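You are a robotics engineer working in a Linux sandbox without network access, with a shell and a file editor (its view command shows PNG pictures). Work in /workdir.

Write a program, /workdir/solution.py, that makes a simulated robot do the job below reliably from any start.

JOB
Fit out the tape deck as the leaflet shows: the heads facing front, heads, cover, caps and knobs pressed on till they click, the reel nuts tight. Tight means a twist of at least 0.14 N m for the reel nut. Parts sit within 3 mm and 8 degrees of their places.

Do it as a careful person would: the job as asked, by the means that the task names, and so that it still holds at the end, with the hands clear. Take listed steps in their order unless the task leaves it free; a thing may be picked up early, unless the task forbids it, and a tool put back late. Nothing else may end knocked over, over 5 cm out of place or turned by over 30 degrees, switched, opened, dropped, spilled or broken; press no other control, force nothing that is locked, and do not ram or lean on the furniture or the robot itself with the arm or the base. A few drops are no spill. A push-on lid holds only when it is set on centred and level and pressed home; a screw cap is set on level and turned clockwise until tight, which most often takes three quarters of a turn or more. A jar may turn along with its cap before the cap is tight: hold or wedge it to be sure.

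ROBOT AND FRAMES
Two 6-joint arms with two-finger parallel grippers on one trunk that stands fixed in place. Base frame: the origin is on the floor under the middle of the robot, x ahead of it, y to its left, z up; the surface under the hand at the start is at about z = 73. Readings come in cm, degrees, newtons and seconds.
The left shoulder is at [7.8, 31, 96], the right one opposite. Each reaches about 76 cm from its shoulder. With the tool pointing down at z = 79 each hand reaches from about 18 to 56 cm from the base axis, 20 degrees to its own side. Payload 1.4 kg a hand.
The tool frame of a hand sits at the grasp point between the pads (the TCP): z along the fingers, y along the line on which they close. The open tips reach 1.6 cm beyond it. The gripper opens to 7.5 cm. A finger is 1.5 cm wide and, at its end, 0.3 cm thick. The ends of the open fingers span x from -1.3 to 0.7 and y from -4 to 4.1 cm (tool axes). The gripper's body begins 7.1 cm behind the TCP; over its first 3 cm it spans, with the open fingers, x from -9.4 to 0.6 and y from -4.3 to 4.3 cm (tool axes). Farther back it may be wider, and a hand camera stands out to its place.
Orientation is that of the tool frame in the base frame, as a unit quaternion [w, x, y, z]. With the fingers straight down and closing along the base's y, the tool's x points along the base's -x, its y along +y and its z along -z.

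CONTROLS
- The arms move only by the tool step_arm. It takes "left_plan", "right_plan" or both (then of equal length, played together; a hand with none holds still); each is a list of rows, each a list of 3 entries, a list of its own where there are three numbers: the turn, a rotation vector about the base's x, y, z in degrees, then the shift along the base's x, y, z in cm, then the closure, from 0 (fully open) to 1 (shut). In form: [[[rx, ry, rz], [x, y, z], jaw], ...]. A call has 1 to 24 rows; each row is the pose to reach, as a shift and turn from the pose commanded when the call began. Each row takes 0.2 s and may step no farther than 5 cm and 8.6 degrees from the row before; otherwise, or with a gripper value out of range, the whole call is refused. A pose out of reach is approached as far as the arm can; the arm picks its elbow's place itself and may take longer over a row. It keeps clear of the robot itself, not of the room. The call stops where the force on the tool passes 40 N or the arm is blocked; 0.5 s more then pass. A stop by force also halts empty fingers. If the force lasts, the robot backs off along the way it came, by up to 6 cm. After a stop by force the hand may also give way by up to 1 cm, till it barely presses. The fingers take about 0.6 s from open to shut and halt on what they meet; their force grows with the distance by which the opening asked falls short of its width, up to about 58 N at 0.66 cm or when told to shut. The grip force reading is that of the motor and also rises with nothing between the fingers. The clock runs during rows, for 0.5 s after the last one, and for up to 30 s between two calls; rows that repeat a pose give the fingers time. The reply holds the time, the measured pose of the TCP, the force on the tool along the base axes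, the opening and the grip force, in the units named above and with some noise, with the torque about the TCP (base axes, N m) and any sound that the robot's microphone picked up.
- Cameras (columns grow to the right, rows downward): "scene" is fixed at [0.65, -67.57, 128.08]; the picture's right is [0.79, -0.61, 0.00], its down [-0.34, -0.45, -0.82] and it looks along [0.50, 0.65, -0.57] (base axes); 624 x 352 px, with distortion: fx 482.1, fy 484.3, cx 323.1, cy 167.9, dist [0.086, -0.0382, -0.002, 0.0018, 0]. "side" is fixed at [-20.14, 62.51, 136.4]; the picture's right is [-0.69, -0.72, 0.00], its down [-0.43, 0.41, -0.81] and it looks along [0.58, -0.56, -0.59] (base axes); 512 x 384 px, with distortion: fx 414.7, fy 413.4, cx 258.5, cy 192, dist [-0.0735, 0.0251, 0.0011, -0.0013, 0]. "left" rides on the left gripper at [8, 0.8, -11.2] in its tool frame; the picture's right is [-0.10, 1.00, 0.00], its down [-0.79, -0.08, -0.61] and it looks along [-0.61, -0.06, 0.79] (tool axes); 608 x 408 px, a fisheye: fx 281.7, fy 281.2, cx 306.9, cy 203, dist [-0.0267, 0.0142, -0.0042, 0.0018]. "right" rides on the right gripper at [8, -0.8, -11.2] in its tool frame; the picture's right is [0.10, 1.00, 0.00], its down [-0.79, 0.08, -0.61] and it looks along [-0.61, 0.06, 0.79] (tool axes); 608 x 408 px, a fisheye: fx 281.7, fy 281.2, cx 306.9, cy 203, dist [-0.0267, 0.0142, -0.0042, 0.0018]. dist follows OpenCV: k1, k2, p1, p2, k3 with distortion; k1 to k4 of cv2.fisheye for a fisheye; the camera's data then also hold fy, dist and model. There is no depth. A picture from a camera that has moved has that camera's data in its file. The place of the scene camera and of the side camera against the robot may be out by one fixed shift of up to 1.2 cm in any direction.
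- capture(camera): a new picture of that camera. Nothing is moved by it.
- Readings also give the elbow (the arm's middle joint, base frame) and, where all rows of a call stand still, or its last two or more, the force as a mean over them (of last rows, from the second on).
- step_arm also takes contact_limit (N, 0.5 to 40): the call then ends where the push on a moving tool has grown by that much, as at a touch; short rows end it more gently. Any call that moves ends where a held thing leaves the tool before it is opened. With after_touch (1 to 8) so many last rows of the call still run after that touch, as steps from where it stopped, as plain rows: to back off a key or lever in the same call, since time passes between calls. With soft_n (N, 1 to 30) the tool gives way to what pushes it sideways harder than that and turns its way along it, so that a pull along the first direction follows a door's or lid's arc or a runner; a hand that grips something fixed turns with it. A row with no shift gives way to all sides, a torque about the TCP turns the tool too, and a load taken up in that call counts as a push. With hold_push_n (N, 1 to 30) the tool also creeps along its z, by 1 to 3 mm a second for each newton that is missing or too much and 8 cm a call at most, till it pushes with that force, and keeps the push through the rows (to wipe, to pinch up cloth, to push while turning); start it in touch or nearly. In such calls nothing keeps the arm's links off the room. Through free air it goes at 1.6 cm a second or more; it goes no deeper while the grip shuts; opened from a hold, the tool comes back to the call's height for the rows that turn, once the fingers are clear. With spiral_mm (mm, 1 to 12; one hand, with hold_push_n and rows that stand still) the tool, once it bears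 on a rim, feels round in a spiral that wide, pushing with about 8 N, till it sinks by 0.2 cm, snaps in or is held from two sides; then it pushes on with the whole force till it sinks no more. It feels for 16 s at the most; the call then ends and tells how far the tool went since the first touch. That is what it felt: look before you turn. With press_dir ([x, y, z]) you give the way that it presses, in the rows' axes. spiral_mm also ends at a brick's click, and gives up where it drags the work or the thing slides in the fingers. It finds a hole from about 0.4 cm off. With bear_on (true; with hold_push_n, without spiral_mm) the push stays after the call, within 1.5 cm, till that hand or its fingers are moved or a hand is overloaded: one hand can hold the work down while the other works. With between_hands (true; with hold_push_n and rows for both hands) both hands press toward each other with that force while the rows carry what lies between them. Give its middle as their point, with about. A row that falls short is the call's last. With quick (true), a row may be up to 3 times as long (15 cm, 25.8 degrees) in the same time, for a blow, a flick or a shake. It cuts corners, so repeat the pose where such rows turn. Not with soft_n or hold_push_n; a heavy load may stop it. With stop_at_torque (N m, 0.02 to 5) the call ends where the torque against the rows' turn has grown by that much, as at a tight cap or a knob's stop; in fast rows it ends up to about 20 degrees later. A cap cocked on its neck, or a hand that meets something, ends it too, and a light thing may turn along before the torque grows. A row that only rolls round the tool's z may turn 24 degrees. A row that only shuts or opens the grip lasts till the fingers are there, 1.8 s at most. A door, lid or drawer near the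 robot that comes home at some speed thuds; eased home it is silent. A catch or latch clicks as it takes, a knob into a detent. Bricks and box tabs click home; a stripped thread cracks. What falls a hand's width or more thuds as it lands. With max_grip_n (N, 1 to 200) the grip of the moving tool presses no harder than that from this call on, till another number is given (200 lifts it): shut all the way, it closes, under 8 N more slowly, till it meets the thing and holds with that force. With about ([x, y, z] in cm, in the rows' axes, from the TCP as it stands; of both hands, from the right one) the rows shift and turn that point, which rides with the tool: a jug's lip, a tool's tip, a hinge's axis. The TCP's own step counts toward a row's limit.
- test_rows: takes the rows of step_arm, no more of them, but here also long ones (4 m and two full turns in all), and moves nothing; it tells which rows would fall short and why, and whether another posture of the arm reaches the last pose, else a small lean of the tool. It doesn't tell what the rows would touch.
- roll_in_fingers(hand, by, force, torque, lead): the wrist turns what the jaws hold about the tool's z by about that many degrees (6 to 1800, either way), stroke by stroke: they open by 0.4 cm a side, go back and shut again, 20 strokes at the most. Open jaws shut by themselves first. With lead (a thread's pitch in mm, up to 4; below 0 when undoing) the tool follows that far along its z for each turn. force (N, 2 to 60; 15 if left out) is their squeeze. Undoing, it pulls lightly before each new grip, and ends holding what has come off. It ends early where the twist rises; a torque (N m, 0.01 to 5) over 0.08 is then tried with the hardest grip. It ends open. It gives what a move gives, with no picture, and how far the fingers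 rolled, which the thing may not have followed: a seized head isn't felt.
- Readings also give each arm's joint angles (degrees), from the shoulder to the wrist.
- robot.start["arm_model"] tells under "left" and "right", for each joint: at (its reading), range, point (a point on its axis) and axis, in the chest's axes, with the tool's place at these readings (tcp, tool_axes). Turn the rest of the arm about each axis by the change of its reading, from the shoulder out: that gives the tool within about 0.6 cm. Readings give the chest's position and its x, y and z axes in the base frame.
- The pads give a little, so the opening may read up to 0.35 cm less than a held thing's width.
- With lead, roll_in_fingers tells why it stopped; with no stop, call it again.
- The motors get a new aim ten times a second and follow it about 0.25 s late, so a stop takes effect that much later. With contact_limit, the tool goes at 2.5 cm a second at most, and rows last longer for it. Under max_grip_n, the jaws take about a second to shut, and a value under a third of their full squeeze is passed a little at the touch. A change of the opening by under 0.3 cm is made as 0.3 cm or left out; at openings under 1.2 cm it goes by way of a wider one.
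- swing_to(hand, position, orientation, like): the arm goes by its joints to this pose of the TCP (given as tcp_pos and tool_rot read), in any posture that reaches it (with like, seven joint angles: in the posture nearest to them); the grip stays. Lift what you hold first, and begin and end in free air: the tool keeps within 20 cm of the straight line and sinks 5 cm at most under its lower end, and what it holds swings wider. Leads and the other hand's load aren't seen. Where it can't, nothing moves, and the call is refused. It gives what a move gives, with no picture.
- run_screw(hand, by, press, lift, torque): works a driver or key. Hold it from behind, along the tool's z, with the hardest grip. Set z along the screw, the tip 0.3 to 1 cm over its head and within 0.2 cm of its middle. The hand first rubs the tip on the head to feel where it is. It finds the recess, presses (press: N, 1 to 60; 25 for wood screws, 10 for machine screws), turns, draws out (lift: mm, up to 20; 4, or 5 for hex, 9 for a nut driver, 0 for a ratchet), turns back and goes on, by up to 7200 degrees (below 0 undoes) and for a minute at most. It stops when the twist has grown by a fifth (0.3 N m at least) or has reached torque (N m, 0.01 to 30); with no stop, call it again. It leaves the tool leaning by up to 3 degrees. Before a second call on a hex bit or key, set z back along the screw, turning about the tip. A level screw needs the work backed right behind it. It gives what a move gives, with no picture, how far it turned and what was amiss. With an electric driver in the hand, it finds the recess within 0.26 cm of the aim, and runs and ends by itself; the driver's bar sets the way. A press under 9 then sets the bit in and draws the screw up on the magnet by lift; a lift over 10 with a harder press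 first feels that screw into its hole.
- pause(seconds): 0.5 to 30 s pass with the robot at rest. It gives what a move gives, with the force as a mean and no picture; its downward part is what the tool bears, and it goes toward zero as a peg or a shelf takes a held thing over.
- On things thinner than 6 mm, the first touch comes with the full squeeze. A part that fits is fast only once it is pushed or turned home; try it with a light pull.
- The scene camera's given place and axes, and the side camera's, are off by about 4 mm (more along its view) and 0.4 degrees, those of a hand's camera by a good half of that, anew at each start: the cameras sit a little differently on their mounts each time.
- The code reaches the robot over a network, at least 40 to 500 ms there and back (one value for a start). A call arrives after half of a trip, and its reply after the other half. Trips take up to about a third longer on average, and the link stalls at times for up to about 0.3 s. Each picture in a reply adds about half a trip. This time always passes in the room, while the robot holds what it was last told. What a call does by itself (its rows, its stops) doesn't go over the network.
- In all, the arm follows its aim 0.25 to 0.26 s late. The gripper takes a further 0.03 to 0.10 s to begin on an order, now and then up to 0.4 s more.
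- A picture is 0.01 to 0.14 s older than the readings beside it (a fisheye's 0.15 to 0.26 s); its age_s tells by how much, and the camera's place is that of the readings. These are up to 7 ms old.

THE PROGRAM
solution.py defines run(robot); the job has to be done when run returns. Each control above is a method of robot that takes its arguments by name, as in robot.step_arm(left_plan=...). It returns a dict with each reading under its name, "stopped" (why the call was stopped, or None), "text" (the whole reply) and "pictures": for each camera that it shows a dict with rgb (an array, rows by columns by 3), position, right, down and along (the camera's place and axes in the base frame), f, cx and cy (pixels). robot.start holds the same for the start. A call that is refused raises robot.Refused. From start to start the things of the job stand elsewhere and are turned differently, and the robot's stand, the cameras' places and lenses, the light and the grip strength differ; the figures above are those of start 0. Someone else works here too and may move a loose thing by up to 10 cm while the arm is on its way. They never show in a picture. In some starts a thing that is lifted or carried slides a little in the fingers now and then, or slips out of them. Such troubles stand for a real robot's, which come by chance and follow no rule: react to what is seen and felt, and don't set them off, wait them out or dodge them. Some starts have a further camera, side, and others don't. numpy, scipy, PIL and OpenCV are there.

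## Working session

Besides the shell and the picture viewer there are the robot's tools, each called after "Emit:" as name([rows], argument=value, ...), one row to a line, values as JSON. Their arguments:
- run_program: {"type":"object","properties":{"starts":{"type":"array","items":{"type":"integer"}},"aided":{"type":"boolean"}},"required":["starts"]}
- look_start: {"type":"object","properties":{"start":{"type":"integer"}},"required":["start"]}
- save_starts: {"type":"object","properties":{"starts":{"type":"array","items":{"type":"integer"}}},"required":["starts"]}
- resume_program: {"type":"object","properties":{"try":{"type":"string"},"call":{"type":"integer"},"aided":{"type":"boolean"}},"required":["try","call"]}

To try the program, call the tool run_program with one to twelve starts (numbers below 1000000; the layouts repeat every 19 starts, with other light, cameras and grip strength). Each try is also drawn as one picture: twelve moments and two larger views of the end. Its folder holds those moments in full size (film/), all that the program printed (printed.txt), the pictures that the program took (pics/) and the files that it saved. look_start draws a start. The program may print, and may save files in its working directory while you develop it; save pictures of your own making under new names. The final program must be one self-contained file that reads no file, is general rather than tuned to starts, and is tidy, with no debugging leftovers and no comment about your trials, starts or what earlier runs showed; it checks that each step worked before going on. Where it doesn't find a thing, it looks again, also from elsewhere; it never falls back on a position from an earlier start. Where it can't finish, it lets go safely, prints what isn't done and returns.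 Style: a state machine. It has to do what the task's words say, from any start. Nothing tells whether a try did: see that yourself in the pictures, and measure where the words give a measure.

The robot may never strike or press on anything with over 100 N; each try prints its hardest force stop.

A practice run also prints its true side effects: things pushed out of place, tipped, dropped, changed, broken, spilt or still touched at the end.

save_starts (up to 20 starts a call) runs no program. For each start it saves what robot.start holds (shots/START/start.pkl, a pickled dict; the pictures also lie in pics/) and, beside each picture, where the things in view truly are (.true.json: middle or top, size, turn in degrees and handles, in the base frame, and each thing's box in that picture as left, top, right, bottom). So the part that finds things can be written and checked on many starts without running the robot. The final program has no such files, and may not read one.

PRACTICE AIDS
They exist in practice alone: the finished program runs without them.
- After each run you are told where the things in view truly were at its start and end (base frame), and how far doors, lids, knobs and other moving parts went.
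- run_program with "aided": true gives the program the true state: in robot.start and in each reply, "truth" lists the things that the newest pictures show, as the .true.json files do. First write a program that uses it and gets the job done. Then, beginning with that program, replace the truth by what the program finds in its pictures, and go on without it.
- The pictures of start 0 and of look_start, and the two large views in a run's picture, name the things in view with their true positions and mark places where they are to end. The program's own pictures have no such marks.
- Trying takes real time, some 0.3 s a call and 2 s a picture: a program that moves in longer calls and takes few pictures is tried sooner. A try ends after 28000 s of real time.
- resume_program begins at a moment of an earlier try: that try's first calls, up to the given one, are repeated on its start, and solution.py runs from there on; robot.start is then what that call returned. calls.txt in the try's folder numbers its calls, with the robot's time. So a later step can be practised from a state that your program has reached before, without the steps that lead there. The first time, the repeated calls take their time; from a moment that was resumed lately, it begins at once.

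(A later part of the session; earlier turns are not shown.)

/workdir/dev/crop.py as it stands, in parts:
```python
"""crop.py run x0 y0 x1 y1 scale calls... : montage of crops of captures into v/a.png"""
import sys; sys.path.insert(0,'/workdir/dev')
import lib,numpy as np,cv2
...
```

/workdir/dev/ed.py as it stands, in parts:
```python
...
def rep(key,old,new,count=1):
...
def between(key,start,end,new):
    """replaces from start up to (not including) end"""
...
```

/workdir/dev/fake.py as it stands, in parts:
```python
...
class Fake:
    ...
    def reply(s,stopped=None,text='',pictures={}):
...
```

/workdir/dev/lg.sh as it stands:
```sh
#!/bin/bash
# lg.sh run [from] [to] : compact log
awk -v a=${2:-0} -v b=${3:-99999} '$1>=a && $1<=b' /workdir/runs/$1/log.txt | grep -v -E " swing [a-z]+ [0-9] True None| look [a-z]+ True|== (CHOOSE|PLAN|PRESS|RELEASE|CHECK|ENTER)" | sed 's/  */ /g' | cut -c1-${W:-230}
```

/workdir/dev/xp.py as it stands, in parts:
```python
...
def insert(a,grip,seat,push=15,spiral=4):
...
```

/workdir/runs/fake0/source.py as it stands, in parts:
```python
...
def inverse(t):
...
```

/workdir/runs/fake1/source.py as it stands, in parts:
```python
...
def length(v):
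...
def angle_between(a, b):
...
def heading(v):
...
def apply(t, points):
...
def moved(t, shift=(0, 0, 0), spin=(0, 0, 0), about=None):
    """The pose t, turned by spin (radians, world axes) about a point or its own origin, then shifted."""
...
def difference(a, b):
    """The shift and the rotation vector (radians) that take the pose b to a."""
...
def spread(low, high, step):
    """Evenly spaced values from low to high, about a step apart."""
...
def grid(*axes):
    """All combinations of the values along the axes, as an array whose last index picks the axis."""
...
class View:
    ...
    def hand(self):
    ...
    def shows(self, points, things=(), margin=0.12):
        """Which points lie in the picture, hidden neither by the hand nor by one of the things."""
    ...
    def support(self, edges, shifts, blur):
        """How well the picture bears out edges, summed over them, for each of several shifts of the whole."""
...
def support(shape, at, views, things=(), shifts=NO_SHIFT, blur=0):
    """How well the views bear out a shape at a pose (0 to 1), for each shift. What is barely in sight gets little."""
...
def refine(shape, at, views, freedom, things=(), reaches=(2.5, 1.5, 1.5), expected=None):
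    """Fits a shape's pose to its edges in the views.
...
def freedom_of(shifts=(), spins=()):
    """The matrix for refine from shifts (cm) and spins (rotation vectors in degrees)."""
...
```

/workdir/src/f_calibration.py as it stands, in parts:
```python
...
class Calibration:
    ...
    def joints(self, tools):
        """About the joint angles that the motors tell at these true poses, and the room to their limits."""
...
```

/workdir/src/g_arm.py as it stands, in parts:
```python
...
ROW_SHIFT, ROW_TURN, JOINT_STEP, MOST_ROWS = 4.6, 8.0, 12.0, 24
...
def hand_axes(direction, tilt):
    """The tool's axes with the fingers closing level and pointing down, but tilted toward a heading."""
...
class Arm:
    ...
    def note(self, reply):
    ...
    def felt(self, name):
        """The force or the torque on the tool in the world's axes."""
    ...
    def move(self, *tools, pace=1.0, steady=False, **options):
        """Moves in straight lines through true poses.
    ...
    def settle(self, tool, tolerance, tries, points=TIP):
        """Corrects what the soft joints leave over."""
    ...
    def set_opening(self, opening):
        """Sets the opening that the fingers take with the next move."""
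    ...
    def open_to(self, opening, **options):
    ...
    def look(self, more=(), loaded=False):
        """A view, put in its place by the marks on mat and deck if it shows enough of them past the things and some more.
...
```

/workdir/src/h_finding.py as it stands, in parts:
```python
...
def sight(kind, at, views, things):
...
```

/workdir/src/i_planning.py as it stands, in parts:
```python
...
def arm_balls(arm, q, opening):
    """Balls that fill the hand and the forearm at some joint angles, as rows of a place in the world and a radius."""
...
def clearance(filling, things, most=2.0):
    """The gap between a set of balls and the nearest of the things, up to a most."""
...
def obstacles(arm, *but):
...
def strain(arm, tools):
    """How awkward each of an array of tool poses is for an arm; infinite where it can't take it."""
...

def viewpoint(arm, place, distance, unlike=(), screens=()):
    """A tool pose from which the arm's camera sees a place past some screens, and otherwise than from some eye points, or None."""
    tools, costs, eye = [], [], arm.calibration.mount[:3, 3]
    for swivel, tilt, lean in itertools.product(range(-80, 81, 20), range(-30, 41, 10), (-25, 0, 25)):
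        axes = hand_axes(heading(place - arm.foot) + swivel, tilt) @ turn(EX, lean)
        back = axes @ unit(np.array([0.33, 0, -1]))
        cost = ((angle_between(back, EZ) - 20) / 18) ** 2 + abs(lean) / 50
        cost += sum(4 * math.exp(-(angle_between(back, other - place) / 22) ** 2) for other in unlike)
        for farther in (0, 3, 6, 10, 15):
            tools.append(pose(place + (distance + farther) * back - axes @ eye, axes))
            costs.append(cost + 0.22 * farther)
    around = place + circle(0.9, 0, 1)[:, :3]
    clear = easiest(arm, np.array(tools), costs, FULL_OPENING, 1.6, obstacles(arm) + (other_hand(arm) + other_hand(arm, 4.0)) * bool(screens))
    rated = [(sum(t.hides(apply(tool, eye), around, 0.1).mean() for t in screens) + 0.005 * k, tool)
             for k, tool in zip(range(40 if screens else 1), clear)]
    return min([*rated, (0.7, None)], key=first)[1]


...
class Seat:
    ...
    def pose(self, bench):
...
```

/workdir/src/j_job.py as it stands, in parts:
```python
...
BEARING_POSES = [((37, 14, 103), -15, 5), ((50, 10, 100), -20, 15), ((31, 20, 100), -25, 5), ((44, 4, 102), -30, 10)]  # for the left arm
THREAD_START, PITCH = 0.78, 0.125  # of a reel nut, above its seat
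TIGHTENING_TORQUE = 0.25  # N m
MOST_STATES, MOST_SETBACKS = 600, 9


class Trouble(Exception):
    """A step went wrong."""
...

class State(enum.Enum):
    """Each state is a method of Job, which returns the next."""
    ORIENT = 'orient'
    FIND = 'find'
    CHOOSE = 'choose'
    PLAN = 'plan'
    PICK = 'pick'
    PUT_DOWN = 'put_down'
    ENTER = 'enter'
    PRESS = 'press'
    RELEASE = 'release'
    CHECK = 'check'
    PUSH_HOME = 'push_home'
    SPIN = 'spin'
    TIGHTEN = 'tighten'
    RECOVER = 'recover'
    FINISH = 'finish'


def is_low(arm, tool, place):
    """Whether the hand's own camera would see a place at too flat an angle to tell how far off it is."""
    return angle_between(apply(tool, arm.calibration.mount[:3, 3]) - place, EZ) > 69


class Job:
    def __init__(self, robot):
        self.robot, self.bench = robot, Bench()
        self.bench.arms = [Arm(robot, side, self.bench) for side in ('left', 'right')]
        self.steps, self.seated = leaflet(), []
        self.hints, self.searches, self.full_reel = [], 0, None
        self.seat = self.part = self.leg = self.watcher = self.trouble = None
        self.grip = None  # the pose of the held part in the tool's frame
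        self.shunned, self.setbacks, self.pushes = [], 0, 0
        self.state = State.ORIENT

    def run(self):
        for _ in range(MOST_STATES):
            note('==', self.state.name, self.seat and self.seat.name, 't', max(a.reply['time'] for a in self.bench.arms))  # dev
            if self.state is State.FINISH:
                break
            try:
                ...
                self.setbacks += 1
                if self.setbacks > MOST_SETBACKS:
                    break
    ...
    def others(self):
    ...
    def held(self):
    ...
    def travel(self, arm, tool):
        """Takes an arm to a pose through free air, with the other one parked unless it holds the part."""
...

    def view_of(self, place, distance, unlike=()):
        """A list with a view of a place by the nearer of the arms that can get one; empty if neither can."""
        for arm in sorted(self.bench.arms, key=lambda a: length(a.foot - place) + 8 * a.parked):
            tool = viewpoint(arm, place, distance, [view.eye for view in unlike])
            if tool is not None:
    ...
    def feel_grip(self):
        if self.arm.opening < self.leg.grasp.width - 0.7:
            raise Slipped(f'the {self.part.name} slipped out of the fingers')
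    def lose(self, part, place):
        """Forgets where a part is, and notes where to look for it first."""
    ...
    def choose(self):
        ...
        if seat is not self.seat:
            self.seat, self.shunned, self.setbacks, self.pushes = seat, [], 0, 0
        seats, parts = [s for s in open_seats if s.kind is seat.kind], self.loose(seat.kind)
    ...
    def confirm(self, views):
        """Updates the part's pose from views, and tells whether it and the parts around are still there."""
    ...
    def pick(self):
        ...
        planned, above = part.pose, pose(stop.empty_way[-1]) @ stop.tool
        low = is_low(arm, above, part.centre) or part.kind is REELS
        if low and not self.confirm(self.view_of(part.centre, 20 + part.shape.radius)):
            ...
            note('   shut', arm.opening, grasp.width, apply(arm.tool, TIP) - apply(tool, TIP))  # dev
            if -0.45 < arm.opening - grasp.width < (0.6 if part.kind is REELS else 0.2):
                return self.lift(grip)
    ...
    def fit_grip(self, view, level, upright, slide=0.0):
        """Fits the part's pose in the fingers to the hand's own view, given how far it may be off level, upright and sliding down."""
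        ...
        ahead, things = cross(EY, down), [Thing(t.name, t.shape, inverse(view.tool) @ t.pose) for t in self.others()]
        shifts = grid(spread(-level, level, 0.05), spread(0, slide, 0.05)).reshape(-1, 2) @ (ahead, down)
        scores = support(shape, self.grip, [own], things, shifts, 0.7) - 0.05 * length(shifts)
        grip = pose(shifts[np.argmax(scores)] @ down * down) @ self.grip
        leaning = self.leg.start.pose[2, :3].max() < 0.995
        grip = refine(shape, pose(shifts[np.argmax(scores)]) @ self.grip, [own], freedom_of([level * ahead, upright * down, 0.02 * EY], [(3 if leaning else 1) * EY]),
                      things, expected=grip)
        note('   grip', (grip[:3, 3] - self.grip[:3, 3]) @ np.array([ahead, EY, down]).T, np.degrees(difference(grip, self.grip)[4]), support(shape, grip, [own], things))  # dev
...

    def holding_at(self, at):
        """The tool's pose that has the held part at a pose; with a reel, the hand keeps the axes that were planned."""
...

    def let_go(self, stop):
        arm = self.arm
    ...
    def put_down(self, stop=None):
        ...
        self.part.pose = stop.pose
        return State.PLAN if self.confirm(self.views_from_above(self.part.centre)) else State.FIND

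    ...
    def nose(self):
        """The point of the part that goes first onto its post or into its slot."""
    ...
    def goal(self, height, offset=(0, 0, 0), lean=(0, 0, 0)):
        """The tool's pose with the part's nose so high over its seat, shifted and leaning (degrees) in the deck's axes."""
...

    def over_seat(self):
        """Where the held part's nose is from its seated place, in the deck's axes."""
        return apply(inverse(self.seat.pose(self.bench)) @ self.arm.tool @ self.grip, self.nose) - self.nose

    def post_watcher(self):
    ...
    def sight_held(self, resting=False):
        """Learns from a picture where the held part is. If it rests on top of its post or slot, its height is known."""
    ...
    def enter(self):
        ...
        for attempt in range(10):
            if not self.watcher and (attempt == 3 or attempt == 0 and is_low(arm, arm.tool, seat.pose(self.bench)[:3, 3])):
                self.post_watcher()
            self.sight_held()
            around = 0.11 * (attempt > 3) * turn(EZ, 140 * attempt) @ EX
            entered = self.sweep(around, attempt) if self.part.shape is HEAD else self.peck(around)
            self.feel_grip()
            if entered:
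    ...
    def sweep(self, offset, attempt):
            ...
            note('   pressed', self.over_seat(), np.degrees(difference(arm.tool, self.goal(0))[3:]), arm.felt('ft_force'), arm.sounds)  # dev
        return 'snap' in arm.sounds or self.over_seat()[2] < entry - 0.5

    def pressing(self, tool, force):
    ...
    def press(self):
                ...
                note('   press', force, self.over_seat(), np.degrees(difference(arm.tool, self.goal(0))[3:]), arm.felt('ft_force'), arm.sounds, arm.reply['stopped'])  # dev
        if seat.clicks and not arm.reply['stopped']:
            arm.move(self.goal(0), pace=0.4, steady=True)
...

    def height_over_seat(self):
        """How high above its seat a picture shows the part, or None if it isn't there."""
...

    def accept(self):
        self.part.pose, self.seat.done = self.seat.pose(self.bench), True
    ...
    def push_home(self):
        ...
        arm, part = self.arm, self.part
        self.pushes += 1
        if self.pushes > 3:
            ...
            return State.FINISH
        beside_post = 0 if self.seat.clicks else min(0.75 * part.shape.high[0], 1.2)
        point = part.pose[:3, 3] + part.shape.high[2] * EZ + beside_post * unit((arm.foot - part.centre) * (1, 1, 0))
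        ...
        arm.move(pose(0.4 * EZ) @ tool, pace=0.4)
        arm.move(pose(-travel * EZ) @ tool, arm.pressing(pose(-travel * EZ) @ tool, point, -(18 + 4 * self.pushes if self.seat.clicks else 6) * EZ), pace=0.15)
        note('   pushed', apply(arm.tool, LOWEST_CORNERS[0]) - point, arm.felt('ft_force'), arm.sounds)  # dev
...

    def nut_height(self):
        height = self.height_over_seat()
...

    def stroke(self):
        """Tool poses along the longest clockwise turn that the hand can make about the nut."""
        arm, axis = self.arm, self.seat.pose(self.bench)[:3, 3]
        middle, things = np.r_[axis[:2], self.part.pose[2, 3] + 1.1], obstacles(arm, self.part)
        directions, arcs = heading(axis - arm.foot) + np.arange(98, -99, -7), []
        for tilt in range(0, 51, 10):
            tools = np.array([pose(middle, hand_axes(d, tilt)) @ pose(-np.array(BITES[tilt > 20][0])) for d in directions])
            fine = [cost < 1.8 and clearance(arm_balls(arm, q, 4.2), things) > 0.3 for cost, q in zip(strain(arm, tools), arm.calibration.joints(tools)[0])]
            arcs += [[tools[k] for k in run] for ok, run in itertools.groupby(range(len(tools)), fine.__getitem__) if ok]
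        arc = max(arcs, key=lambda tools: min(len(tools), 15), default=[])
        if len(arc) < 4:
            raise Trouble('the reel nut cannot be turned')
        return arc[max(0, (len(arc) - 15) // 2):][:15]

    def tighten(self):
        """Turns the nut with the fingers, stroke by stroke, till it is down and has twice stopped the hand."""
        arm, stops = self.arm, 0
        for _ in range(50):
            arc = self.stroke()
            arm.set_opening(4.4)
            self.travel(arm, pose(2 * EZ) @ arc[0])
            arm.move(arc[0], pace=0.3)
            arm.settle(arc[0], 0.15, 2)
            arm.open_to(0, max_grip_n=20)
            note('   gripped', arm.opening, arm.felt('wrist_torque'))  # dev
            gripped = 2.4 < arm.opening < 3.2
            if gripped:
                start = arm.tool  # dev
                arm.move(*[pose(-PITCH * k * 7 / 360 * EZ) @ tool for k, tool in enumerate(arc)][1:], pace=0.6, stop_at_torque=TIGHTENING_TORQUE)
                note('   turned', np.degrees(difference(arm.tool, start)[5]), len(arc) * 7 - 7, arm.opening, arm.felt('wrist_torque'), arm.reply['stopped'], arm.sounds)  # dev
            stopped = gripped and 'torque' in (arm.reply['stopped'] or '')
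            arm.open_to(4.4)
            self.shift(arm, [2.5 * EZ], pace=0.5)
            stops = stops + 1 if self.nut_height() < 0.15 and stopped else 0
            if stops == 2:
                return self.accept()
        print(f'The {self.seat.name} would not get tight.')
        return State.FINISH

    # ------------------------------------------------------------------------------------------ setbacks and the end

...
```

```bash
cd /workdir; W=200 dev/lg.sh 016_start133 183 201 | head -40; W=200 dev/lg.sh 016_start133 361 396 | grep -v "look " | head -60; grep -h " shut " runs/01[3-6]*/log.txt | awk '{print $4, $3}' | sort -n | awk '{a[$1]=a[$1]" "$2} END{for(k in a) print k":"a[k]}' | sort -n
```

```text
 183 height [.00 -.01 .10] [-.05 .53 -.00] 0.99
 183 plan guide roller 4.50 ((right 2.34 h91 t-2 c0.0 [ 31. -16.] h45 t-30 c0.0 ))
 183 == PICK right guide roller t 284.30
 186 track [.08 -.06 .00] [-.34 -.89 -.83] 0.91
 188 down [-.08 .05 -.08] [.81 -2.2 2.7] None
 189 shut 2.18 2.34 [-.04 .06 -.11]
 190 grip [-.06 .00 -.00] 0.63 [.68]
 193 grip [-.01 .00 .02] 0.27 [.75]
 195 hover [-.04 .01 3.2] [-.08 -.11 .14]
 196 peck [-.09 -.01 2.0] 2.80 [-.30 -.26 2.8] 
 197 lowered [-.13 .03 -.04] [1.3 .30 .51] 
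 200 height [-.01 .01 .62] [.11 -.14 -.00] 1.29
 200 == PUSH_HOME right guide roller t 304.30
 200 !! TROUBLE Trouble('the top of the guide roller is out of reach')
 200 == RECOVER right guide roller t 304.30
 201 == FIND right guide roller t 306.20
 201 plan guide roller 2.80 ((right 2.34 h120 t10 c0.1 [14. -4.] h120 t10 c0.0 ))
 201 == PICK right guide roller t 306.20
 361 closer guide roller 0.70 [-16.4 -10.9 6.2] 90.00
 361 plan guide roller 5.00 ((left 2.34 h-2 t-30 c0.1 [-17. -11.] h90 t60 c0.0 ))
 361 == PICK right guide roller t 561.60
 364 track [-.06 .38 -.00] [.00 -.00 2.0] 0.69
 366 down [.06 .05 .01] [.30 -.21 .50] None
 367 shut 0.55 2.34 [.01 .35 -.01]
 369 !! TROUBLE Trouble('the fingers did not get hold of the guide roller')
 369 == RECOVER right guide roller t 574.00
 370 == FIND right guide roller t 574.90
 374 found ()
 374 doubtful ((guide roller [12.4 -2.8 5.8] 0.81 0) (guide roller [-15.6 -12.0 6.2] 0.68 90) (guide roller [-.09 -11.0 5.8] 0.59 0) (guide roller [-9.6 4.2 5.8] 0.54 0) (guide roller [-23.4 4.2 1.2] 
 378 closer guide roller 1.17 [12.5 -2.7 5.8] 0.00
 378 plan guide roller 3.10 ((right 2.34 h90 t10 c0.2 [13. -3.] h165 t10 c0.0 ))
 378 == PICK right guide roller t 594.70
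 382 track [-.03 -.04 .00] [.00 .00 .00] 0.86
 384 down [-.07 -.02 -.13] [2.2 -3.0 1.2] None
 385 shut 2.26 2.34 [-.02 .02 -.22]
 386 grip [-.04 .00 -.00] 0.01 [.46]
 389 grip [-.00 -.00 .01] -0.11 [.57]
 391 hover [.03 .03 3.3] [-.22 -.09 .12]
 392 peck [-.03 -.01 2.1] 2.80 [.30 .39 .81] 
 393 lowered [-.06 -.01 .02] [1.2 -.53 1.6] 
 396 height [-.01 -.01 -.06] [.08 .45 .00] 0.69
 396 plan cap 2.90 ((left 1.56 h30 t20 c0.0 [ 22. -11.] h60 t20 c0.2 ))
 396 == PICK cap of the pinch roller t 621.30
1.20: 0.00 1.19 1.21 1.21 1.22 1.34 1.65
1.32: 1.21 1.22 1.22 1.23 1.24 1.26 1.27 1.27 1.27
1.56: 1.48 1.48 1.48 1.48 1.48 1.48 1.48 1.48 1.48 1.48 1.48 1.51
1.96: 1.87 1.89 1.89 1.89 1.89 1.90 1.90 1.91 1.91 1.92 1.92 1.93
1.97: 1.85 1.86 1.87 1.87 1.87 1.87 1.89 1.89 1.89
2.18: 2.05 2.05 2.05 2.06 2.06 2.06 2.07 2.07 2.07 2.07 2.07 2.08 2.08 2.09 2.09 2.11 2.28 2.31
2.34: 0.55 2.17 2.18 2.18 2.20 2.24 2.26 2.26 2.26 2.26 2.29 2.30 2.32
2.61: 2.57
2.94: 2.81 2.92
2.98: 2.81 2.83 2.84 2.85 2.85 2.85 2.86 2.86 2.86 2.88 2.90 2.93 4.12
3.18: 3.12 3.12 3.12 3.13 3.14 3.14 3.14 3.14 3.15
5.40: 4.92 4.93 4.94 4.95 4.97 5.00 5.01 5.04 5.19 5.26 5.28 5.28 5.29 5.29 5.30 5.30 5.30
```

```bash
cd /workdir; python dev/crop.py 016_start133 190 40 430 240 2 193 200 203 209 212 216 218 223 229
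```

```text
(no output)
```

View /workdir/v/a.png

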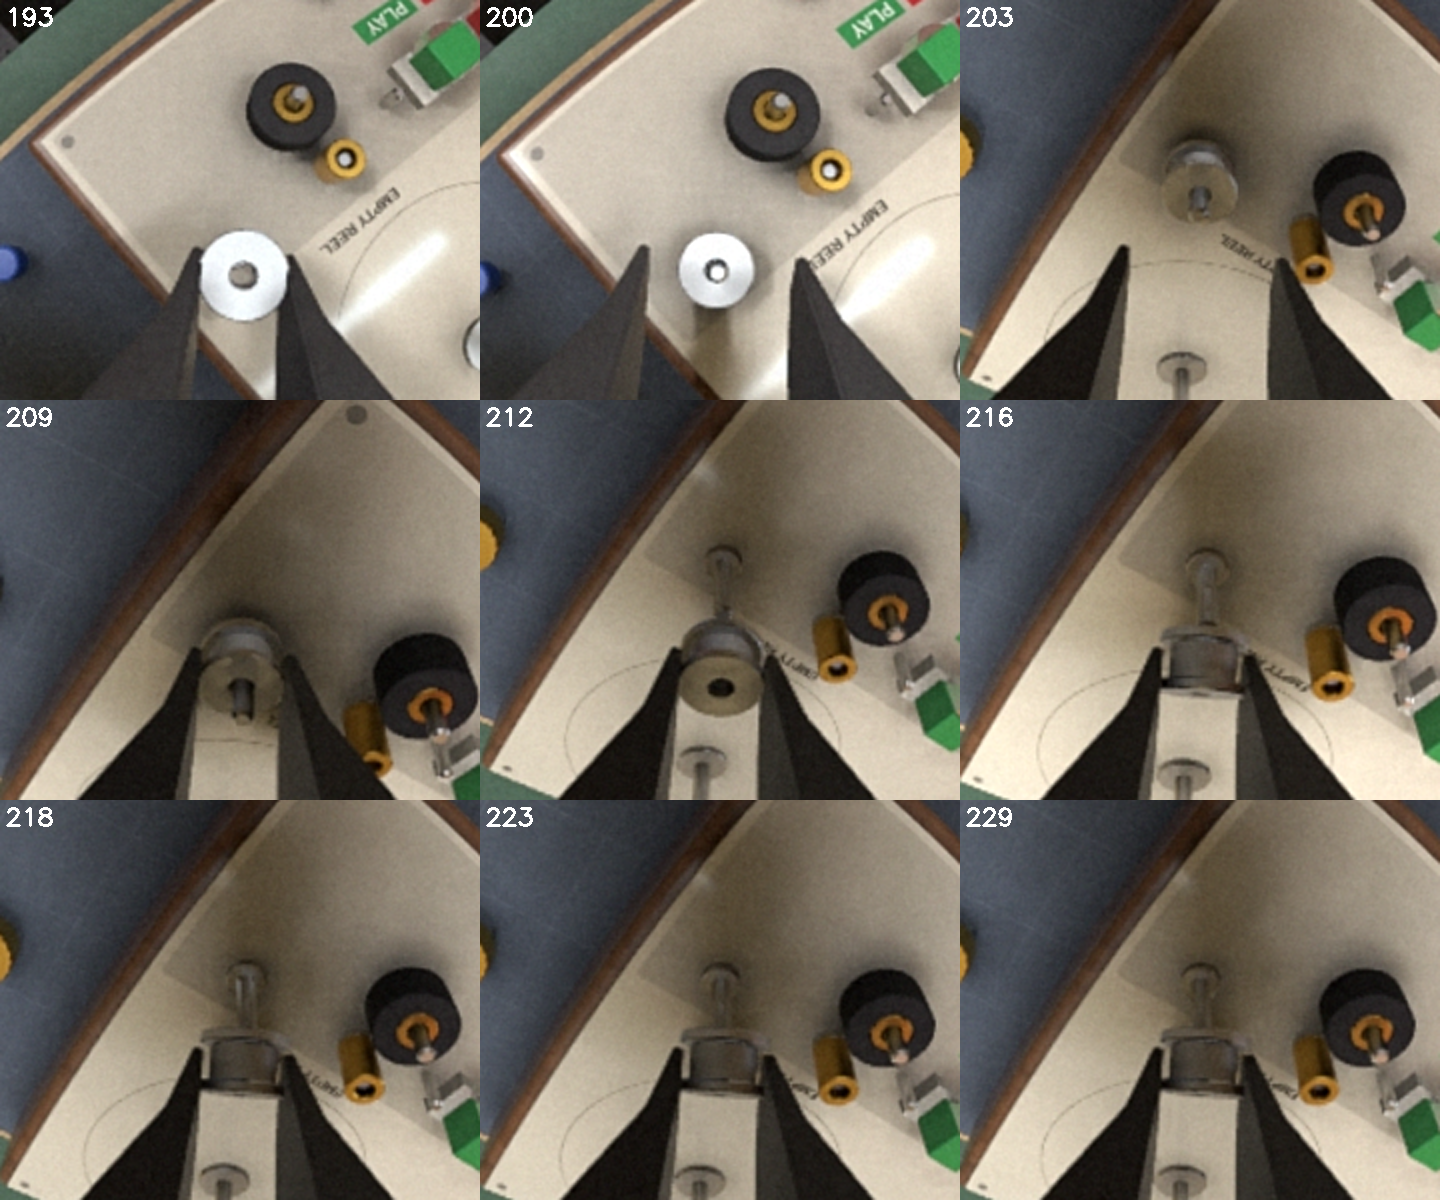

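```bash
cd /workdir; cat dev/ed.py; cat dev/blind.py; grep -n "^def \|^class \|^[A-Z_, ]* = " src/a_geometry.py src/c_kinematics.py src/d_pictures.py src/f_calibration.py | cut -c1-170; sed -n '/^def support/,/^def [a-z_]*(.*zzz/p' src/d_pictures.py | head -75
```

```text
import glob
def rep(key,old,new,count=1):
    p=glob.glob(f'/workdir/src/{key}_*.py')[0]; s=open(p).read()
    assert s.count(old)>=1,('NOT FOUND',old[:80]); assert count!=1 or s.count(old)==1,('AMBIGUOUS',old[:80])
    open(p,'w').write(s.replace(old,new))
def between(key,start,end,new):
    """replaces from start up to (not including) end"""
    p=glob.glob(f'/workdir/src/{key}_*.py')[0]; s=open(p).read(); assert s.count(start)==1,('START',s.count(start),start); a=s.index(start); b=s.index(end,a+1) if end else len(s)
    open(p,'w').write(s[:a]+new+s[b:])
"""the whole job's motion logic on the fake robot, with the truth in place of pictures: blind.py seed layouts..."""
from fake import *
import runner,types,copy,traceback
def go(n,seed,steps=None,hook=None):
    os.makedirs(f'/workdir/runs/blind{n}',exist_ok=True); os.chdir(f'/workdir/runs/blind{n}'); log=open('log.txt','w'); notes=[]
    def note(*a):
        s=' '.join(map(runner.fmt,a))
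        if 'TOUCH' in s and job.state.name in ('PRESS','SPIN'): return
        notes.append(s); print(s,file=log,flush=True)
    G=Job.run.__globals__; G['note']=note
    Fake.pic=lambda s,side:s.st['pictures'][side]
    f=Fake(n,note); rng=np.random.default_rng(seed*100+n)
    for a in f.b.arms: a.calibration.errors[:6]=rng.normal(0,1,6)*np.radians([1,1,1,1.5,1.2,3])*(seed>0)
    job=Job(f); b=job.bench; b.deck=copy.copy(f.b.deck); twin={}
    for a,t in zip(b.arms,f.b.arms): a.calibration=copy.deepcopy(t.calibration)
    def ident(self,views):
        if not twin:
            for p in f.b.parts: q=copy.copy(p); twin[q]=p; b.parts.append(q)
            job.full_reel=min(job.loose(REELS),key=lambda p:p.centre[0])
        for q,p in twin.items():
            if q not in b.parts: q.pose=p.pose; b.parts.append(q)
        b.unseen=[]
    Job.identify=lambda s,v:v and ident(s,v); Job.confirm=lambda s,v:True; Job.fit_grip=lambda s,*a:None; Job.sight_held=lambda s,resting=False:None
    Arm.picture=lambda s:types.SimpleNamespace(eye=apply(s.tool,s.calibration.mount[:3,3])); Arm.look=lambda s,*a,**k:s.picture()
    def h(s):
        s.views_from_above(s.seat.pose(b)[:3,3]); s.part.pose=twin[s.part].pose; return s.part.pose[2,3]-s.seat.pose(b)[2,3]
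    Job.height_over_seat=h
    for a in b.arms: a.move(a.calibration.base()@pose((27,38*a.hand_side,97),hand_axes(0,0))); a.parked=True
    job.state=State.FIND; t0=time.time()
    if steps:
        ident(job,1); keep=steps(job.steps)
        for st in job.steps[:job.steps.index(keep[0])]:
            for x in st:
                q=min(job.loose(x.kind),key=lambda p:length(p.centre-x.pose(b)[:3,3])); q.pose=twin[q].pose=x.pose(b); job.seated.append(q)
        job.steps=keep
    if hook: hook(job,G)
    print(n,end=' ',flush=True)
    try: job.run()
    except Exception: traceback.print_exc(file=sys.stdout)
    print('   robot %.0f real %.0f'%(f.t,time.time()-t0),*['\n   '+s[:170] for s in notes if 'TROUBLE' in s or 'TOUCH' in s and 'reel nut' not in s or 'watcher False' in s or 'out of reach' in s or s.startswith('plan') and (float(s.split('(')[0].split()[-1])>6.5)][:14],flush=True)
if __name__=='__main__':
    for n in sys.argv[3:]: go(int(n),int(sys.argv[2]),eval('lambda s:'+sys.argv[1]) if sys.argv[1]!='s' else None)
src/a_geometry.py:19:EX, EY, EZ = np.eye(3)
src/a_geometry.py:20:NO_SHIFT = np.zeros((1, 3))
src/a_geometry.py:24:def length(v):
src/a_geometry.py:28:def unit(v):
src/a_geometry.py:32:def cross(a, b):
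src/a_geometry.py:36:def rotation(vector):
src/a_geometry.py:41:def turn(axis, degrees):
src/a_geometry.py:45:def rotation_vector(matrix):
src/a_geometry.py:49:def angle_between(a, b):
src/a_geometry.py:53:def align(a, b):
src/a_geometry.py:58:def heading(v):
src/a_geometry.py:62:def pose(position=(0, 0, 0), axes=None):
src/a_geometry.py:70:def apply(t, points):
src/a_geometry.py:74:def moved(t, shift=(0, 0, 0), spin=(0, 0, 0), about=None):
src/a_geometry.py:81:def difference(a, b):
src/a_geometry.py:86:def square_axes(columns):
src/a_geometry.py:91:def spread(low, high, step):
src/a_geometry.py:96:def grid(*axes):
src/c_kinematics.py:5:JOINTS = [0, 1, 3, 4, 5, 6]  # the readings hold a seventh, fixed joint
src/c_kinematics.py:6:LINK_MASSES = np.array([1.2, 1.0, 0.4, 0.35, 0.8])  # kg; rough, they only shape the sag
src/c_kinematics.py:9:def turns(axis, angles):
src/c_kinematics.py:14:def signed_angles(a, b, axis):
src/c_kinematics.py:19:class Kinematics:
src/d_pictures.py:5:def sample(image, pixels):
src/d_pictures.py:13:def doubled(directions):
src/d_pictures.py:19:class View:
src/d_pictures.py:160:def robust_weights(misfit, scale):
src/d_pictures.py:164:def seen_edges(shape, at, view, things):
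src/d_pictures.py:169:def support(shape, at, views, things=(), shifts=NO_SHIFT, blur=0):
src/d_pictures.py:180:def refine(shape, at, views, freedom, things=(), reaches=(2.5, 1.5, 1.5), expected=None):
src/d_pictures.py:212:def freedom_of(shifts=(), spins=()):
src/f_calibration.py:5:DEGREE = math.radians(1)
src/f_calibration.py:6:USUAL_LOAD = np.array([0, 10, 5, 1, 0, 0])  # N m on the joints
src/f_calibration.py:7:LEVERS = np.array([1, 1, 1, 20, 20, 20])  # make a camera's shifts and spins comparable
src/f_calibration.py:10:def cross_matrix(v):
src/f_calibration.py:14:class Calibration:
src/f_calibration.py:20:    USUAL = np.r_[np.zeros(6), np.array([0, 0.05, 0.2, 0.3, 0.9, 0]) * DEGREE, np.zeros(6)]
src/f_calibration.py:21:    DOUBT = np.r_[np.array([1.5, 1.5, 1.5, 2, 1.5, 4, 0.01, 0.06, 0.15, 0.3, 0.6, 0.01]) * DEGREE,
src/f_calibration.py:23:    SCATTER = np.diag(np.repeat([0.05, 0.1 * DEGREE], 3) ** 2)  # what the errors don't explain of a camera's pose
src/f_calibration.py:109:def fit_mount(view, mount, opening):
src/f_calibration.py:128:class Fix:
src/f_calibration.py:145:def locate(view, doubt, things, deck_at, deck_doubt, with_mat=True, start=np.zeros(6)):
src/f_calibration.py:187:def locate_surely(view, doubt, things, deck_at, deck_doubt):
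src/f_calibration.py:203:def find_rectangles(feature, xs, ys, half, band):
src/f_calibration.py:227:def find_deck(view, doubt):
src/f_calibration.py:242:def find_mat(view, deck_at):
def support(shape, at, views, things=(), shifts=NO_SHIFT, blur=0):
    """How well the views bear out a shape at a pose (0 to 1), for each shift. What is barely in sight gets little."""
    total, count = np.zeros(len(shifts)), 0
    for view in views:
        edges = seen_edges(shape, at, view, things)
        if len(edges):
            total += view.support(edges, shifts, blur)
            count += len(edges)
    return total / (count + 15)


def refine(shape, at, views, freedom, things=(), reaches=(2.5, 1.5, 1.5), expected=None):
    """Fits a shape's pose to its edges in the views.

    The columns of freedom are the ways in which the pose may differ from the expected one: shifts and spins about
    the shape's middle, each of the size that is to be reckoned with.
    """
    expected = at if expected is None else expected
    pivot = apply(expected, shape.centre)

    def pose_at(amounts):
        motion = freedom @ amounts
        return moved(expected, motion[:3], motion[3:], pivot)

    amounts = np.linalg.pinv(freedom) @ np.r_[apply(at, shape.centre) - pivot, difference(at, expected)[3:]]
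    for reach in reaches:
        at, matches = pose_at(amounts), []
        for view in views:
            edges = seen_edges(shape, at, view, things)
            if len(edges):
                matches.append((view, apply(inverse(at), edges[:, :3]), *view.match(edges, reach)))
        for scale in np.geomspace(max(0.5, reach / 2), 0.5, 4):
            at, information, pull = pose_at(amounts), np.eye(len(amounts)), -amounts
            for view, own, normals, weights in matches:
                points = apply(at, own)
                misfit, slope = view.misfit(points, normals)
                jacobian = np.c_[slope, cross(points - apply(at, shape.centre), slope)] @ freedom
                weighted = jacobian.T * weights * robust_weights(misfit, scale) * 0.25
                information, pull = information + weighted @ jacobian, pull - weighted @ misfit
            amounts = amounts + np.linalg.solve(information, pull)
    return pose_at(amounts)


def freedom_of(shifts=(), spins=()):
    """The matrix for refine from shifts (cm) and spins (rotation vectors in degrees)."""
    return np.array([np.r_[s, 0, 0, 0] for s in shifts] + [np.r_[0, 0, 0, np.radians(s)] for s in spins]).T
```

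```bash
cd /workdir; cat > /tmp/e1.py <<'E'
import sys; sys.path.insert(0,'/workdir/dev')
from ed import *
rep('i','def viewpoint(arm, place, distance, unlike=(), screens=()):','def viewpoint(arm, place, distance, unlike=(), screens=(), slant=20):')
rep('i','((angle_between(back, EZ) - 20) / 18) ** 2','((angle_between(back, EZ) - slant) / 18) ** 2')
rep('j','''THREAD_START, PITCH = 0.78, 0.125  # of a reel nut, above its seat
TIGHTENING_TORQUE = 0.25  # N m
''','''THREAD_START, PITCH = 0.78, 0.125  # of a reel nut, above its seat
TIGHTENING_TORQUE = 0.25  # N m
NUT_OPENING, STROKE_STEP = 4.4, 7.9  # cm; degrees from row to row
STEEP, FLAT = 22, 69  # degrees from the vertical; a steeper view doesn't tell a height, a flatter one not a distance
MOST_ASKEW = 14  # degrees by which a part may turn in the fingers before it is taken anew
''')
rep('j',"    SPIN = 'spin'\n",'')
between('j','def is_low(','class Job:','''def slant_of(arm, tool, place):
    """How far from the vertical the hand's own camera would look at a place."""
    return angle_between(apply(tool, arm.calibration.mount[:3, 3]) - place, EZ)


''')
rep('j','low = is_low(arm, above, part.centre) or','low = slant_of(arm, above, part.centre) > FLAT or')
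rep('j','attempt == 0 and is_low(arm, arm.tool, seat.pose(self.bench)[:3, 3]))','attempt == 0 and slant_of(arm, arm.tool, seat.pose(self.bench)[:3, 3]) > FLAT)')
rep('j','self.shunned, self.setbacks, self.pushes = [], 0, 0','self.shunned, self.setbacks, self.tries, self.tight = [], 0, 0, False')
rep('j','self.seat, self.shunned, self.setbacks, self.pushes = seat, [], 0, 0','self.seat, self.shunned, self.setbacks, self.tries, self.tight = seat, [], 0, 0, False')
rep('j','def view_of(self, place, distance, unlike=()):','def view_of(self, place, distance, unlike=(), slant=20):')
rep('j','tool = viewpoint(arm, place, distance, [view.eye for view in unlike])','tool = viewpoint(arm, place, distance, [view.eye for view in unlike], slant=slant)')
rep('j','''        if self.arm.opening < self.leg.grasp.width - 0.7:''','''        if self.arm.opening < 0.9 * self.leg.grasp.width - 0.45:''')
rep('j','if -0.45 < arm.opening - grasp.width < (0.6','if -0.25 - 0.08 * grasp.width < arm.opening - grasp.width < (0.6')
between('j','        shifts = grid(spread(-level, level, 0.05)','        leaning = self.leg.start','''
        def best_shift(grip, level, rise, step):
            shifts = grid(spread(-level, level, step), spread(-rise, slide, step)).reshape(-1, 2) @ (ahead, down)
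            scores = support(shape, grip, [own], things, shifts, 0.7) - 0.05 * length(shifts)
            return scores.max(), grip, shifts[np.argmax(scores)]

        score, grip, shift = best_shift(self.grip, level, 0, 0.05)
        if score < 0.27 and shape is not REEL:
            pitched = [moved(grip, spin=pitch * DEGREE * EY, about=apply(grip, shape.centre)) for pitch in range(-70, 71, 7)]
            score, grip, shift = max((1.5 * score + 0.05, grip, shift), *[best_shift(at, 0.4, 0.4, 0.1) for at in pitched], key=first)
            note('   pitched', score, np.degrees(difference(grip, self.grip)[4]), shift)  # dev
''')
rep('j','''        grip = refine(shape, pose(shifts[np.argmax(scores)]) @ self.grip, [own], freedom_of([level * ahead, upright * down, 0.02 * EY], [(3 if leaning else 1) * EY]),
                      things, expected=grip)''','''        freedom = freedom_of([level * ahead, upright * down, 0.02 * EY], [(3 if leaning else 1) * EY])
        grip = refine(shape, pose(shift) @ grip, [own], freedom, things, expected=pose(shift - (shift @ ahead).clip(-level, level) * ahead) @ grip)''')
between('j','    def holding_at(','    def let_go','''    def askew(self):
        """Whether the part has turned too far in the fingers."""
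        return angle_between(self.grip[:3, 2], self.leg.grasp.tool[2, :3]) > MOST_ASKEW

    def holding_at(self, at):
        """The tool's pose that has the held part at a pose or, where the hand has to keep the planned axes, at least its nose."""
        tool = at @ inverse(self.grip)
        if self.part.kind is REELS or self.askew() or not np.isfinite(strain(self.arm, tool)[0]):
            axes = (at @ self.leg.grasp.tool)[:3, :3]
            return pose(apply(at, self.nose) - axes @ apply(self.grip, self.nose), axes)
        return tool

''')
between('j','        return State.PLAN if self.confirm(self.views_from_above','    # ---','''        flat = slant_of(arm, arm.tool, self.part.centre) > FLAT
        return State.PLAN if self.confirm(self.view_of(self.part.centre, 18 + self.part.shape.radius) if flat else [arm.look()]) else State.FIND

''')
rep('j','''    def over_seat(self):
        """Where the held part's nose is from its seated place, in the deck's axes."""
        return apply(inverse(self.seat.pose(self.bench)) @ self.arm.tool @ self.grip, self.nose) - self.nose
''','''    def over_seat(self, view=None):
        """Where the held part's nose is from its seated place, in the deck's axes, as the arm reads or as a view of its own shows."""
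        return apply(inverse(self.seat.pose(self.bench)) @ (view or self.arm).tool @ self.grip, self.nose) - self.nose
''')
rep('j','''            self.sight_held()
            around''','''            self.sight_held()
            if self.askew() and self.part.kind is not REELS:
                raise Trouble(f'the {self.part.name} has turned in the fingers')
            around''')
rep('j','''        return 'snap' in arm.sounds or self.over_seat()[2] < entry - 0.5
''','''        if 'snap' in arm.sounds or self.over_seat()[2] > entry - 0.35:
            return 'snap' in arm.sounds
        view = arm.look(self.held(), loaded=True)
        self.fit_grip(view, 0.04, 0.08)
        note('   seen at', self.over_seat(view), view.placed)  # dev
        return view.placed and self.over_seat(view)[2] < entry - 0.17 and length(self.over_seat(view)[:2]) < 0.25 and not self.askew()
''')
rep('j','''        if seat.clicks and not arm.reply['stopped']:''','''        if self.part.shape is HEAD and 'snap' not in arm.sounds:
            arm.move(self.goal(seat.entry + 1.2), pace=0.4, steady=True)
            self.count_try(4, 'would not click')
            return State.ENTER
        if seat.clicks and not arm.reply['stopped']:''')
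between('j','    def height_over_seat','    def accept','''    def count_try(self, most, complaint):
        self.tries += 1
        if self.tries > most:
            raise Hopeless(f'the {self.seat.name} {complaint}')

    def height_over_seat(self, most):
        """How high above its seat the part is, or None if it isn't there. If not there or higher than a most, it is looked at twice."""
        part, place, things, views = self.part, self.seat.pose(self.bench)[:3, 3], self.others(), []
        for again in (False, True):
            from_here = not again and STEEP < slant_of(self.arm, self.arm.tool, place + part.shape.high[2] * EZ) < FLAT
            views += [self.arm.look()] if from_here else self.view_of(place, 18 + part.shape.radius, views, 40)
            seat, shifts = self.seat.pose(self.bench), np.outer(spread(-0.1, self.seat.entry + 0.2, 0.05), EZ)
            at = pose(shifts[np.argmax(support(part.shape, seat, views, things, shifts, 0.7))]) @ seat
            part.pose = refine(part.shape, at, views, freedom_of(np.diag([0.02, 0.02, 0.3]), np.diag([1.5, 1.5, 0.0])), things)
            height, seen = part.pose[2, 3] - seat[2, 3], sight(part.kind, part.pose, views, things) > 0.45 * part.kind.plain
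            note('   height', part.pose[:3, 3] - seat[:3, 3], np.degrees(difference(part.pose, seat)[3:]), sight(part.kind, part.pose, views, things))  # dev
            if seen and height < most:
                break
        return height if seen else None

    def check(self):
        """Sees whether the part has stayed in its place and is all the way down."""
        seat = self.seat
        running = seat.kind is NUTS and not self.tight
        height = self.height_over_seat(THREAD_START + 0.2 if running else 0.19)
        if height is None or height > seat.entry - 0.15:
            self.lose(self.part, seat.pose(self.bench)[:3, 3])
            raise Trouble(f'the {self.part.name} has not stayed in its place')
        if running or height > 0.19 or seat.clicks and 'snap' not in self.arm.sounds:
            return State.TIGHTEN if seat.kind is NUTS else State.PUSH_HOME
        return self.accept()

''')
between('j','        self.pushes += 1','        beside_post',"        self.count_try(4, 'would not go all the way down')\n")
rep('j','18 + 4 * self.pushes','18 + 3 * self.tries')
rep('j','''class State(enum.Enum):''','''class Hopeless(Trouble):
    """There is no use in trying again."""


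class State(enum.Enum):''')
rep('j','if self.setbacks > MOST_SETBACKS:','if self.setbacks > MOST_SETBACKS or isinstance(trouble, Hopeless):')
between('j','    def nut_height','    # ------------------------------------------------------------------------------------------ setbacks','''    def stroke(self):
        """Tool poses along the longest clockwise turn that the hand can make about the nut where it is seated."""
        arm, axis = self.arm, self.seat.pose(self.bench)[:3, 3]
        things, arcs = obstacles(arm, self.part), []
        directions = heading(axis - arm.foot) - STROKE_STEP * np.arange(-20, 21)
        for tilt in range(0, 51, 10):
            tools = np.array([pose(axis + 1.1 * EZ, hand_axes(d, tilt)) @ pose(-np.array(BITES[tilt > 20][0])) for d in directions])
            costs = np.maximum(strain(arm, tools), strain(arm, pose(2 * EZ) @ tools))
            fine = [cost < 2.0 and clearance(arm_balls(arm, q, NUT_OPENING), things) > 0.2 for cost, q in zip(costs, arm.calibration.joints(tools)[0])]
            arcs += [[tools[k] for k in run] for ok, run in itertools.groupby(range(len(tools)), fine.__getitem__) if ok]
        arc = max(arcs, key=lambda tools: min(len(tools), MOST_ROWS), default=[])
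        if len(arc) < 4:
            raise Hopeless(f'the {self.seat.name} cannot be turned')
        return np.array(arc[max(0, (len(arc) - MOST_ROWS) // 2):][:MOST_ROWS])

    def tighten(self):
        """Turns the nut with the fingers, stroke by stroke, for some turns or till it has twice stopped the hand."""
        self.count_try(9, 'would not get tight')
        arm, arc, stops, turned = self.arm, self.stroke(), 0, 0.0
        height = self.part.pose[2, 3] - self.seat.pose(self.bench)[2, 3]

        def at(step):
            return pose(max(0.0, height - PITCH * turned / 360) * EZ) @ arc[step]

        arm.set_opening(NUT_OPENING)
        self.travel(arm, pose(2 * EZ) @ at(0))
        arm.move(at(0), pace=0.3)
        arm.settle(at(0), 0.15, 2)
        while stops < 2 and turned < 3.5 * 360:
            steps, first_pose = min(len(arc), 8 if stops else MOST_ROWS), arm.tool
            arm.set_opening(0)
            arm.move(*map(at, range(steps)), pace=0.4 if stops else 1.0, steady=True, max_grip_n=20 if stops else 12, stop_at_torque=TIGHTENING_TORQUE)
            reached = int(np.argmin([angle_between(arm.tool[:3, 1], tool[:3, 1]) for tool in arc[:steps]]))
            note('   turned', reached * STROKE_STEP, steps * STROKE_STEP, arm.opening, arm.felt('wrist_torque'), arm.felt('ft_force'), apply(arm.tool, TIP) - apply(at(reached), TIP), arm.reply['stopped'], arm.sounds)  # dev
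            if not 2.4 < arm.opening < 3.2:
                break
            stops = stops + 1 if 'torque' in (arm.reply['stopped'] or '') else 0
            turned += STROKE_STEP * max(reached, 4)
            arm.set_opening(NUT_OPENING)
            arm.move(None, *map(at, range(reached - 1, -1, -1)), steady=not stops)
        self.tight = stops == 2
        arm.open_to(NUT_OPENING)
        self.shift(arm, [RISE * EZ], pace=0.5)
        return State.CHECK

''')
E
python /tmp/e1.py; sed -n '/def play/,/def swing/p' src/g_arm.py >/dev/null; grep -n "def step_arm" -A45 dev/fake.py | head -90
```

```text
98:    def step_arm(s,left_plan=None,right_plan=None,stop_at_torque=None,max_grip_n=None):
99-        a,plan_=(s.A['left'],left_plan) if left_plan else (s.A['right'],right_plan); c0=a.cmd; prev=np.zeros(6); s.t+=.8; text=''
100-        if len(plan_)>24: raise s.Refused('rows')
101-        R=np.array([r[0]+r[1] for r in plan_]); dR=np.diff(np.vstack([np.zeros(6),R]),axis=0)
102-        if length(dR[:,:3]).max()>8.6 or length(dR[:,3:]).max()>5: raise s.Refused('step too long')
103-        for rot,sh,jaw in plan_:
104-            s.t+=.2; want=moved(c0,sh,np.radians(rot)); q,room=a.calibration.kinematics.solve(want)
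105-            if room[0]<-.3 and np.degrees(np.minimum(q[0]-a.calibration.kinematics.limits[:,0],a.calibration.kinematics.limits[:,1]-q[0])).min()<-.3 or room[0]<-9: s.log('FAKE out of reach',a.side,np.degrees(q[0])); text='out of reach'; continue
106-            before=a.tool; a.cmd=a.reading=want
107-            if a.held and a.held[0].kind is NUTS and a.held[0] in s.on and hasattr(a.held[0],'thread'):
108-                if s.turn_nut(a.held[0],np.degrees(difference(a.tool,before)[5])) and stop_at_torque: return s.reply('torque')
109-            else:
110-                if a.held: a.held[0].pose=a.tool@a.held[1]
111-                up=max(0,s.contact(a)); a.reading=a.calibration.reading(pose(up*EZ)@a.tool) if up else want
112-                if a.held: a.held[0].pose=a.tool@a.held[1]
113-            w=(1-jaw)*7.5
114-            if a.held and w>a.opening+.2:
115-                p=a.held[0]; a.held=None
116-                if p in s.on: p.pose=pose(EZ*(getattr(p,'thread',THREAD_START) if p.kind is NUTS else 0))@s.on[p].pose(s.b)
117-                s.log('FAKE released',p.name,p in s.on)
118-            if not a.held:
119-                for p in s.b.parts if w<a.opening-.2 else []:
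120-                    t=inverse(a.tool)@p.pose; sk=apply(t,p.shape.skin); k=(abs(sk[:,0]+.3)<1.3)&(sk[:,2]<1.6)&(sk[:,2]>-2)
121-                    if p.kind not in(None,HOLDERS) and k.any() and abs(sk[k,1]).max()<a.opening/2+.1:
122-                        k|=p.kind is not REELS; y0,y1=sk[k,1].min(),sk[k,1].max()
123-                        if y1-y0>w:
124-                            g=moved(t,-EY*(y0+y1)/2); a.held=p,g; w=y1-y0-.1; s.log('FAKE gripped',p.name,(y0+y1)/2)
125-                            if p.kind is NUTS and p in s.on: p.thread=getattr(p,'thread',THREAD_START)
126-                a.opening=w
127-            F=arm_balls(a,a.calibration.kinematics.solve(a.reading)[0][0],a.opening); mine=a.held and a.held[0]
128-            for th in obstacles(a,mine)+other_hand(a):
129-                g=clearance(F,[th],.1)
130-                if mine and th.name!='stand' and not s.seat_of(mine,1.)[0] and th.name!='holder': g=min(g,clearance(balls(apply(mine.pose,mine.shape.skin),0),[th],.1)+.1)
131-                if g<-.12 and s.last_warn!=(th.name,round(g,1)): s.log('FAKE TOUCH',a.side,th.name,g); s.last_warn=th.name,round(g,1)
132-        return s.reply(text=text)
133-if __name__=='__main__':
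134-    import runner
135-    n=int(sys.argv[1]); os.makedirs(f'/workdir/runs/fake{n}',exist_ok=True); os.chdir(f'/workdir/runs/fake{n}')
136-    f=Fake(n,lambda *a:sys.modules['sol'].note(*a))
137-    runner.main(f,eval('lambda s:'+sys.argv[2]) if len(sys.argv)>2 else None,1500); print('robot time',f.t)
```

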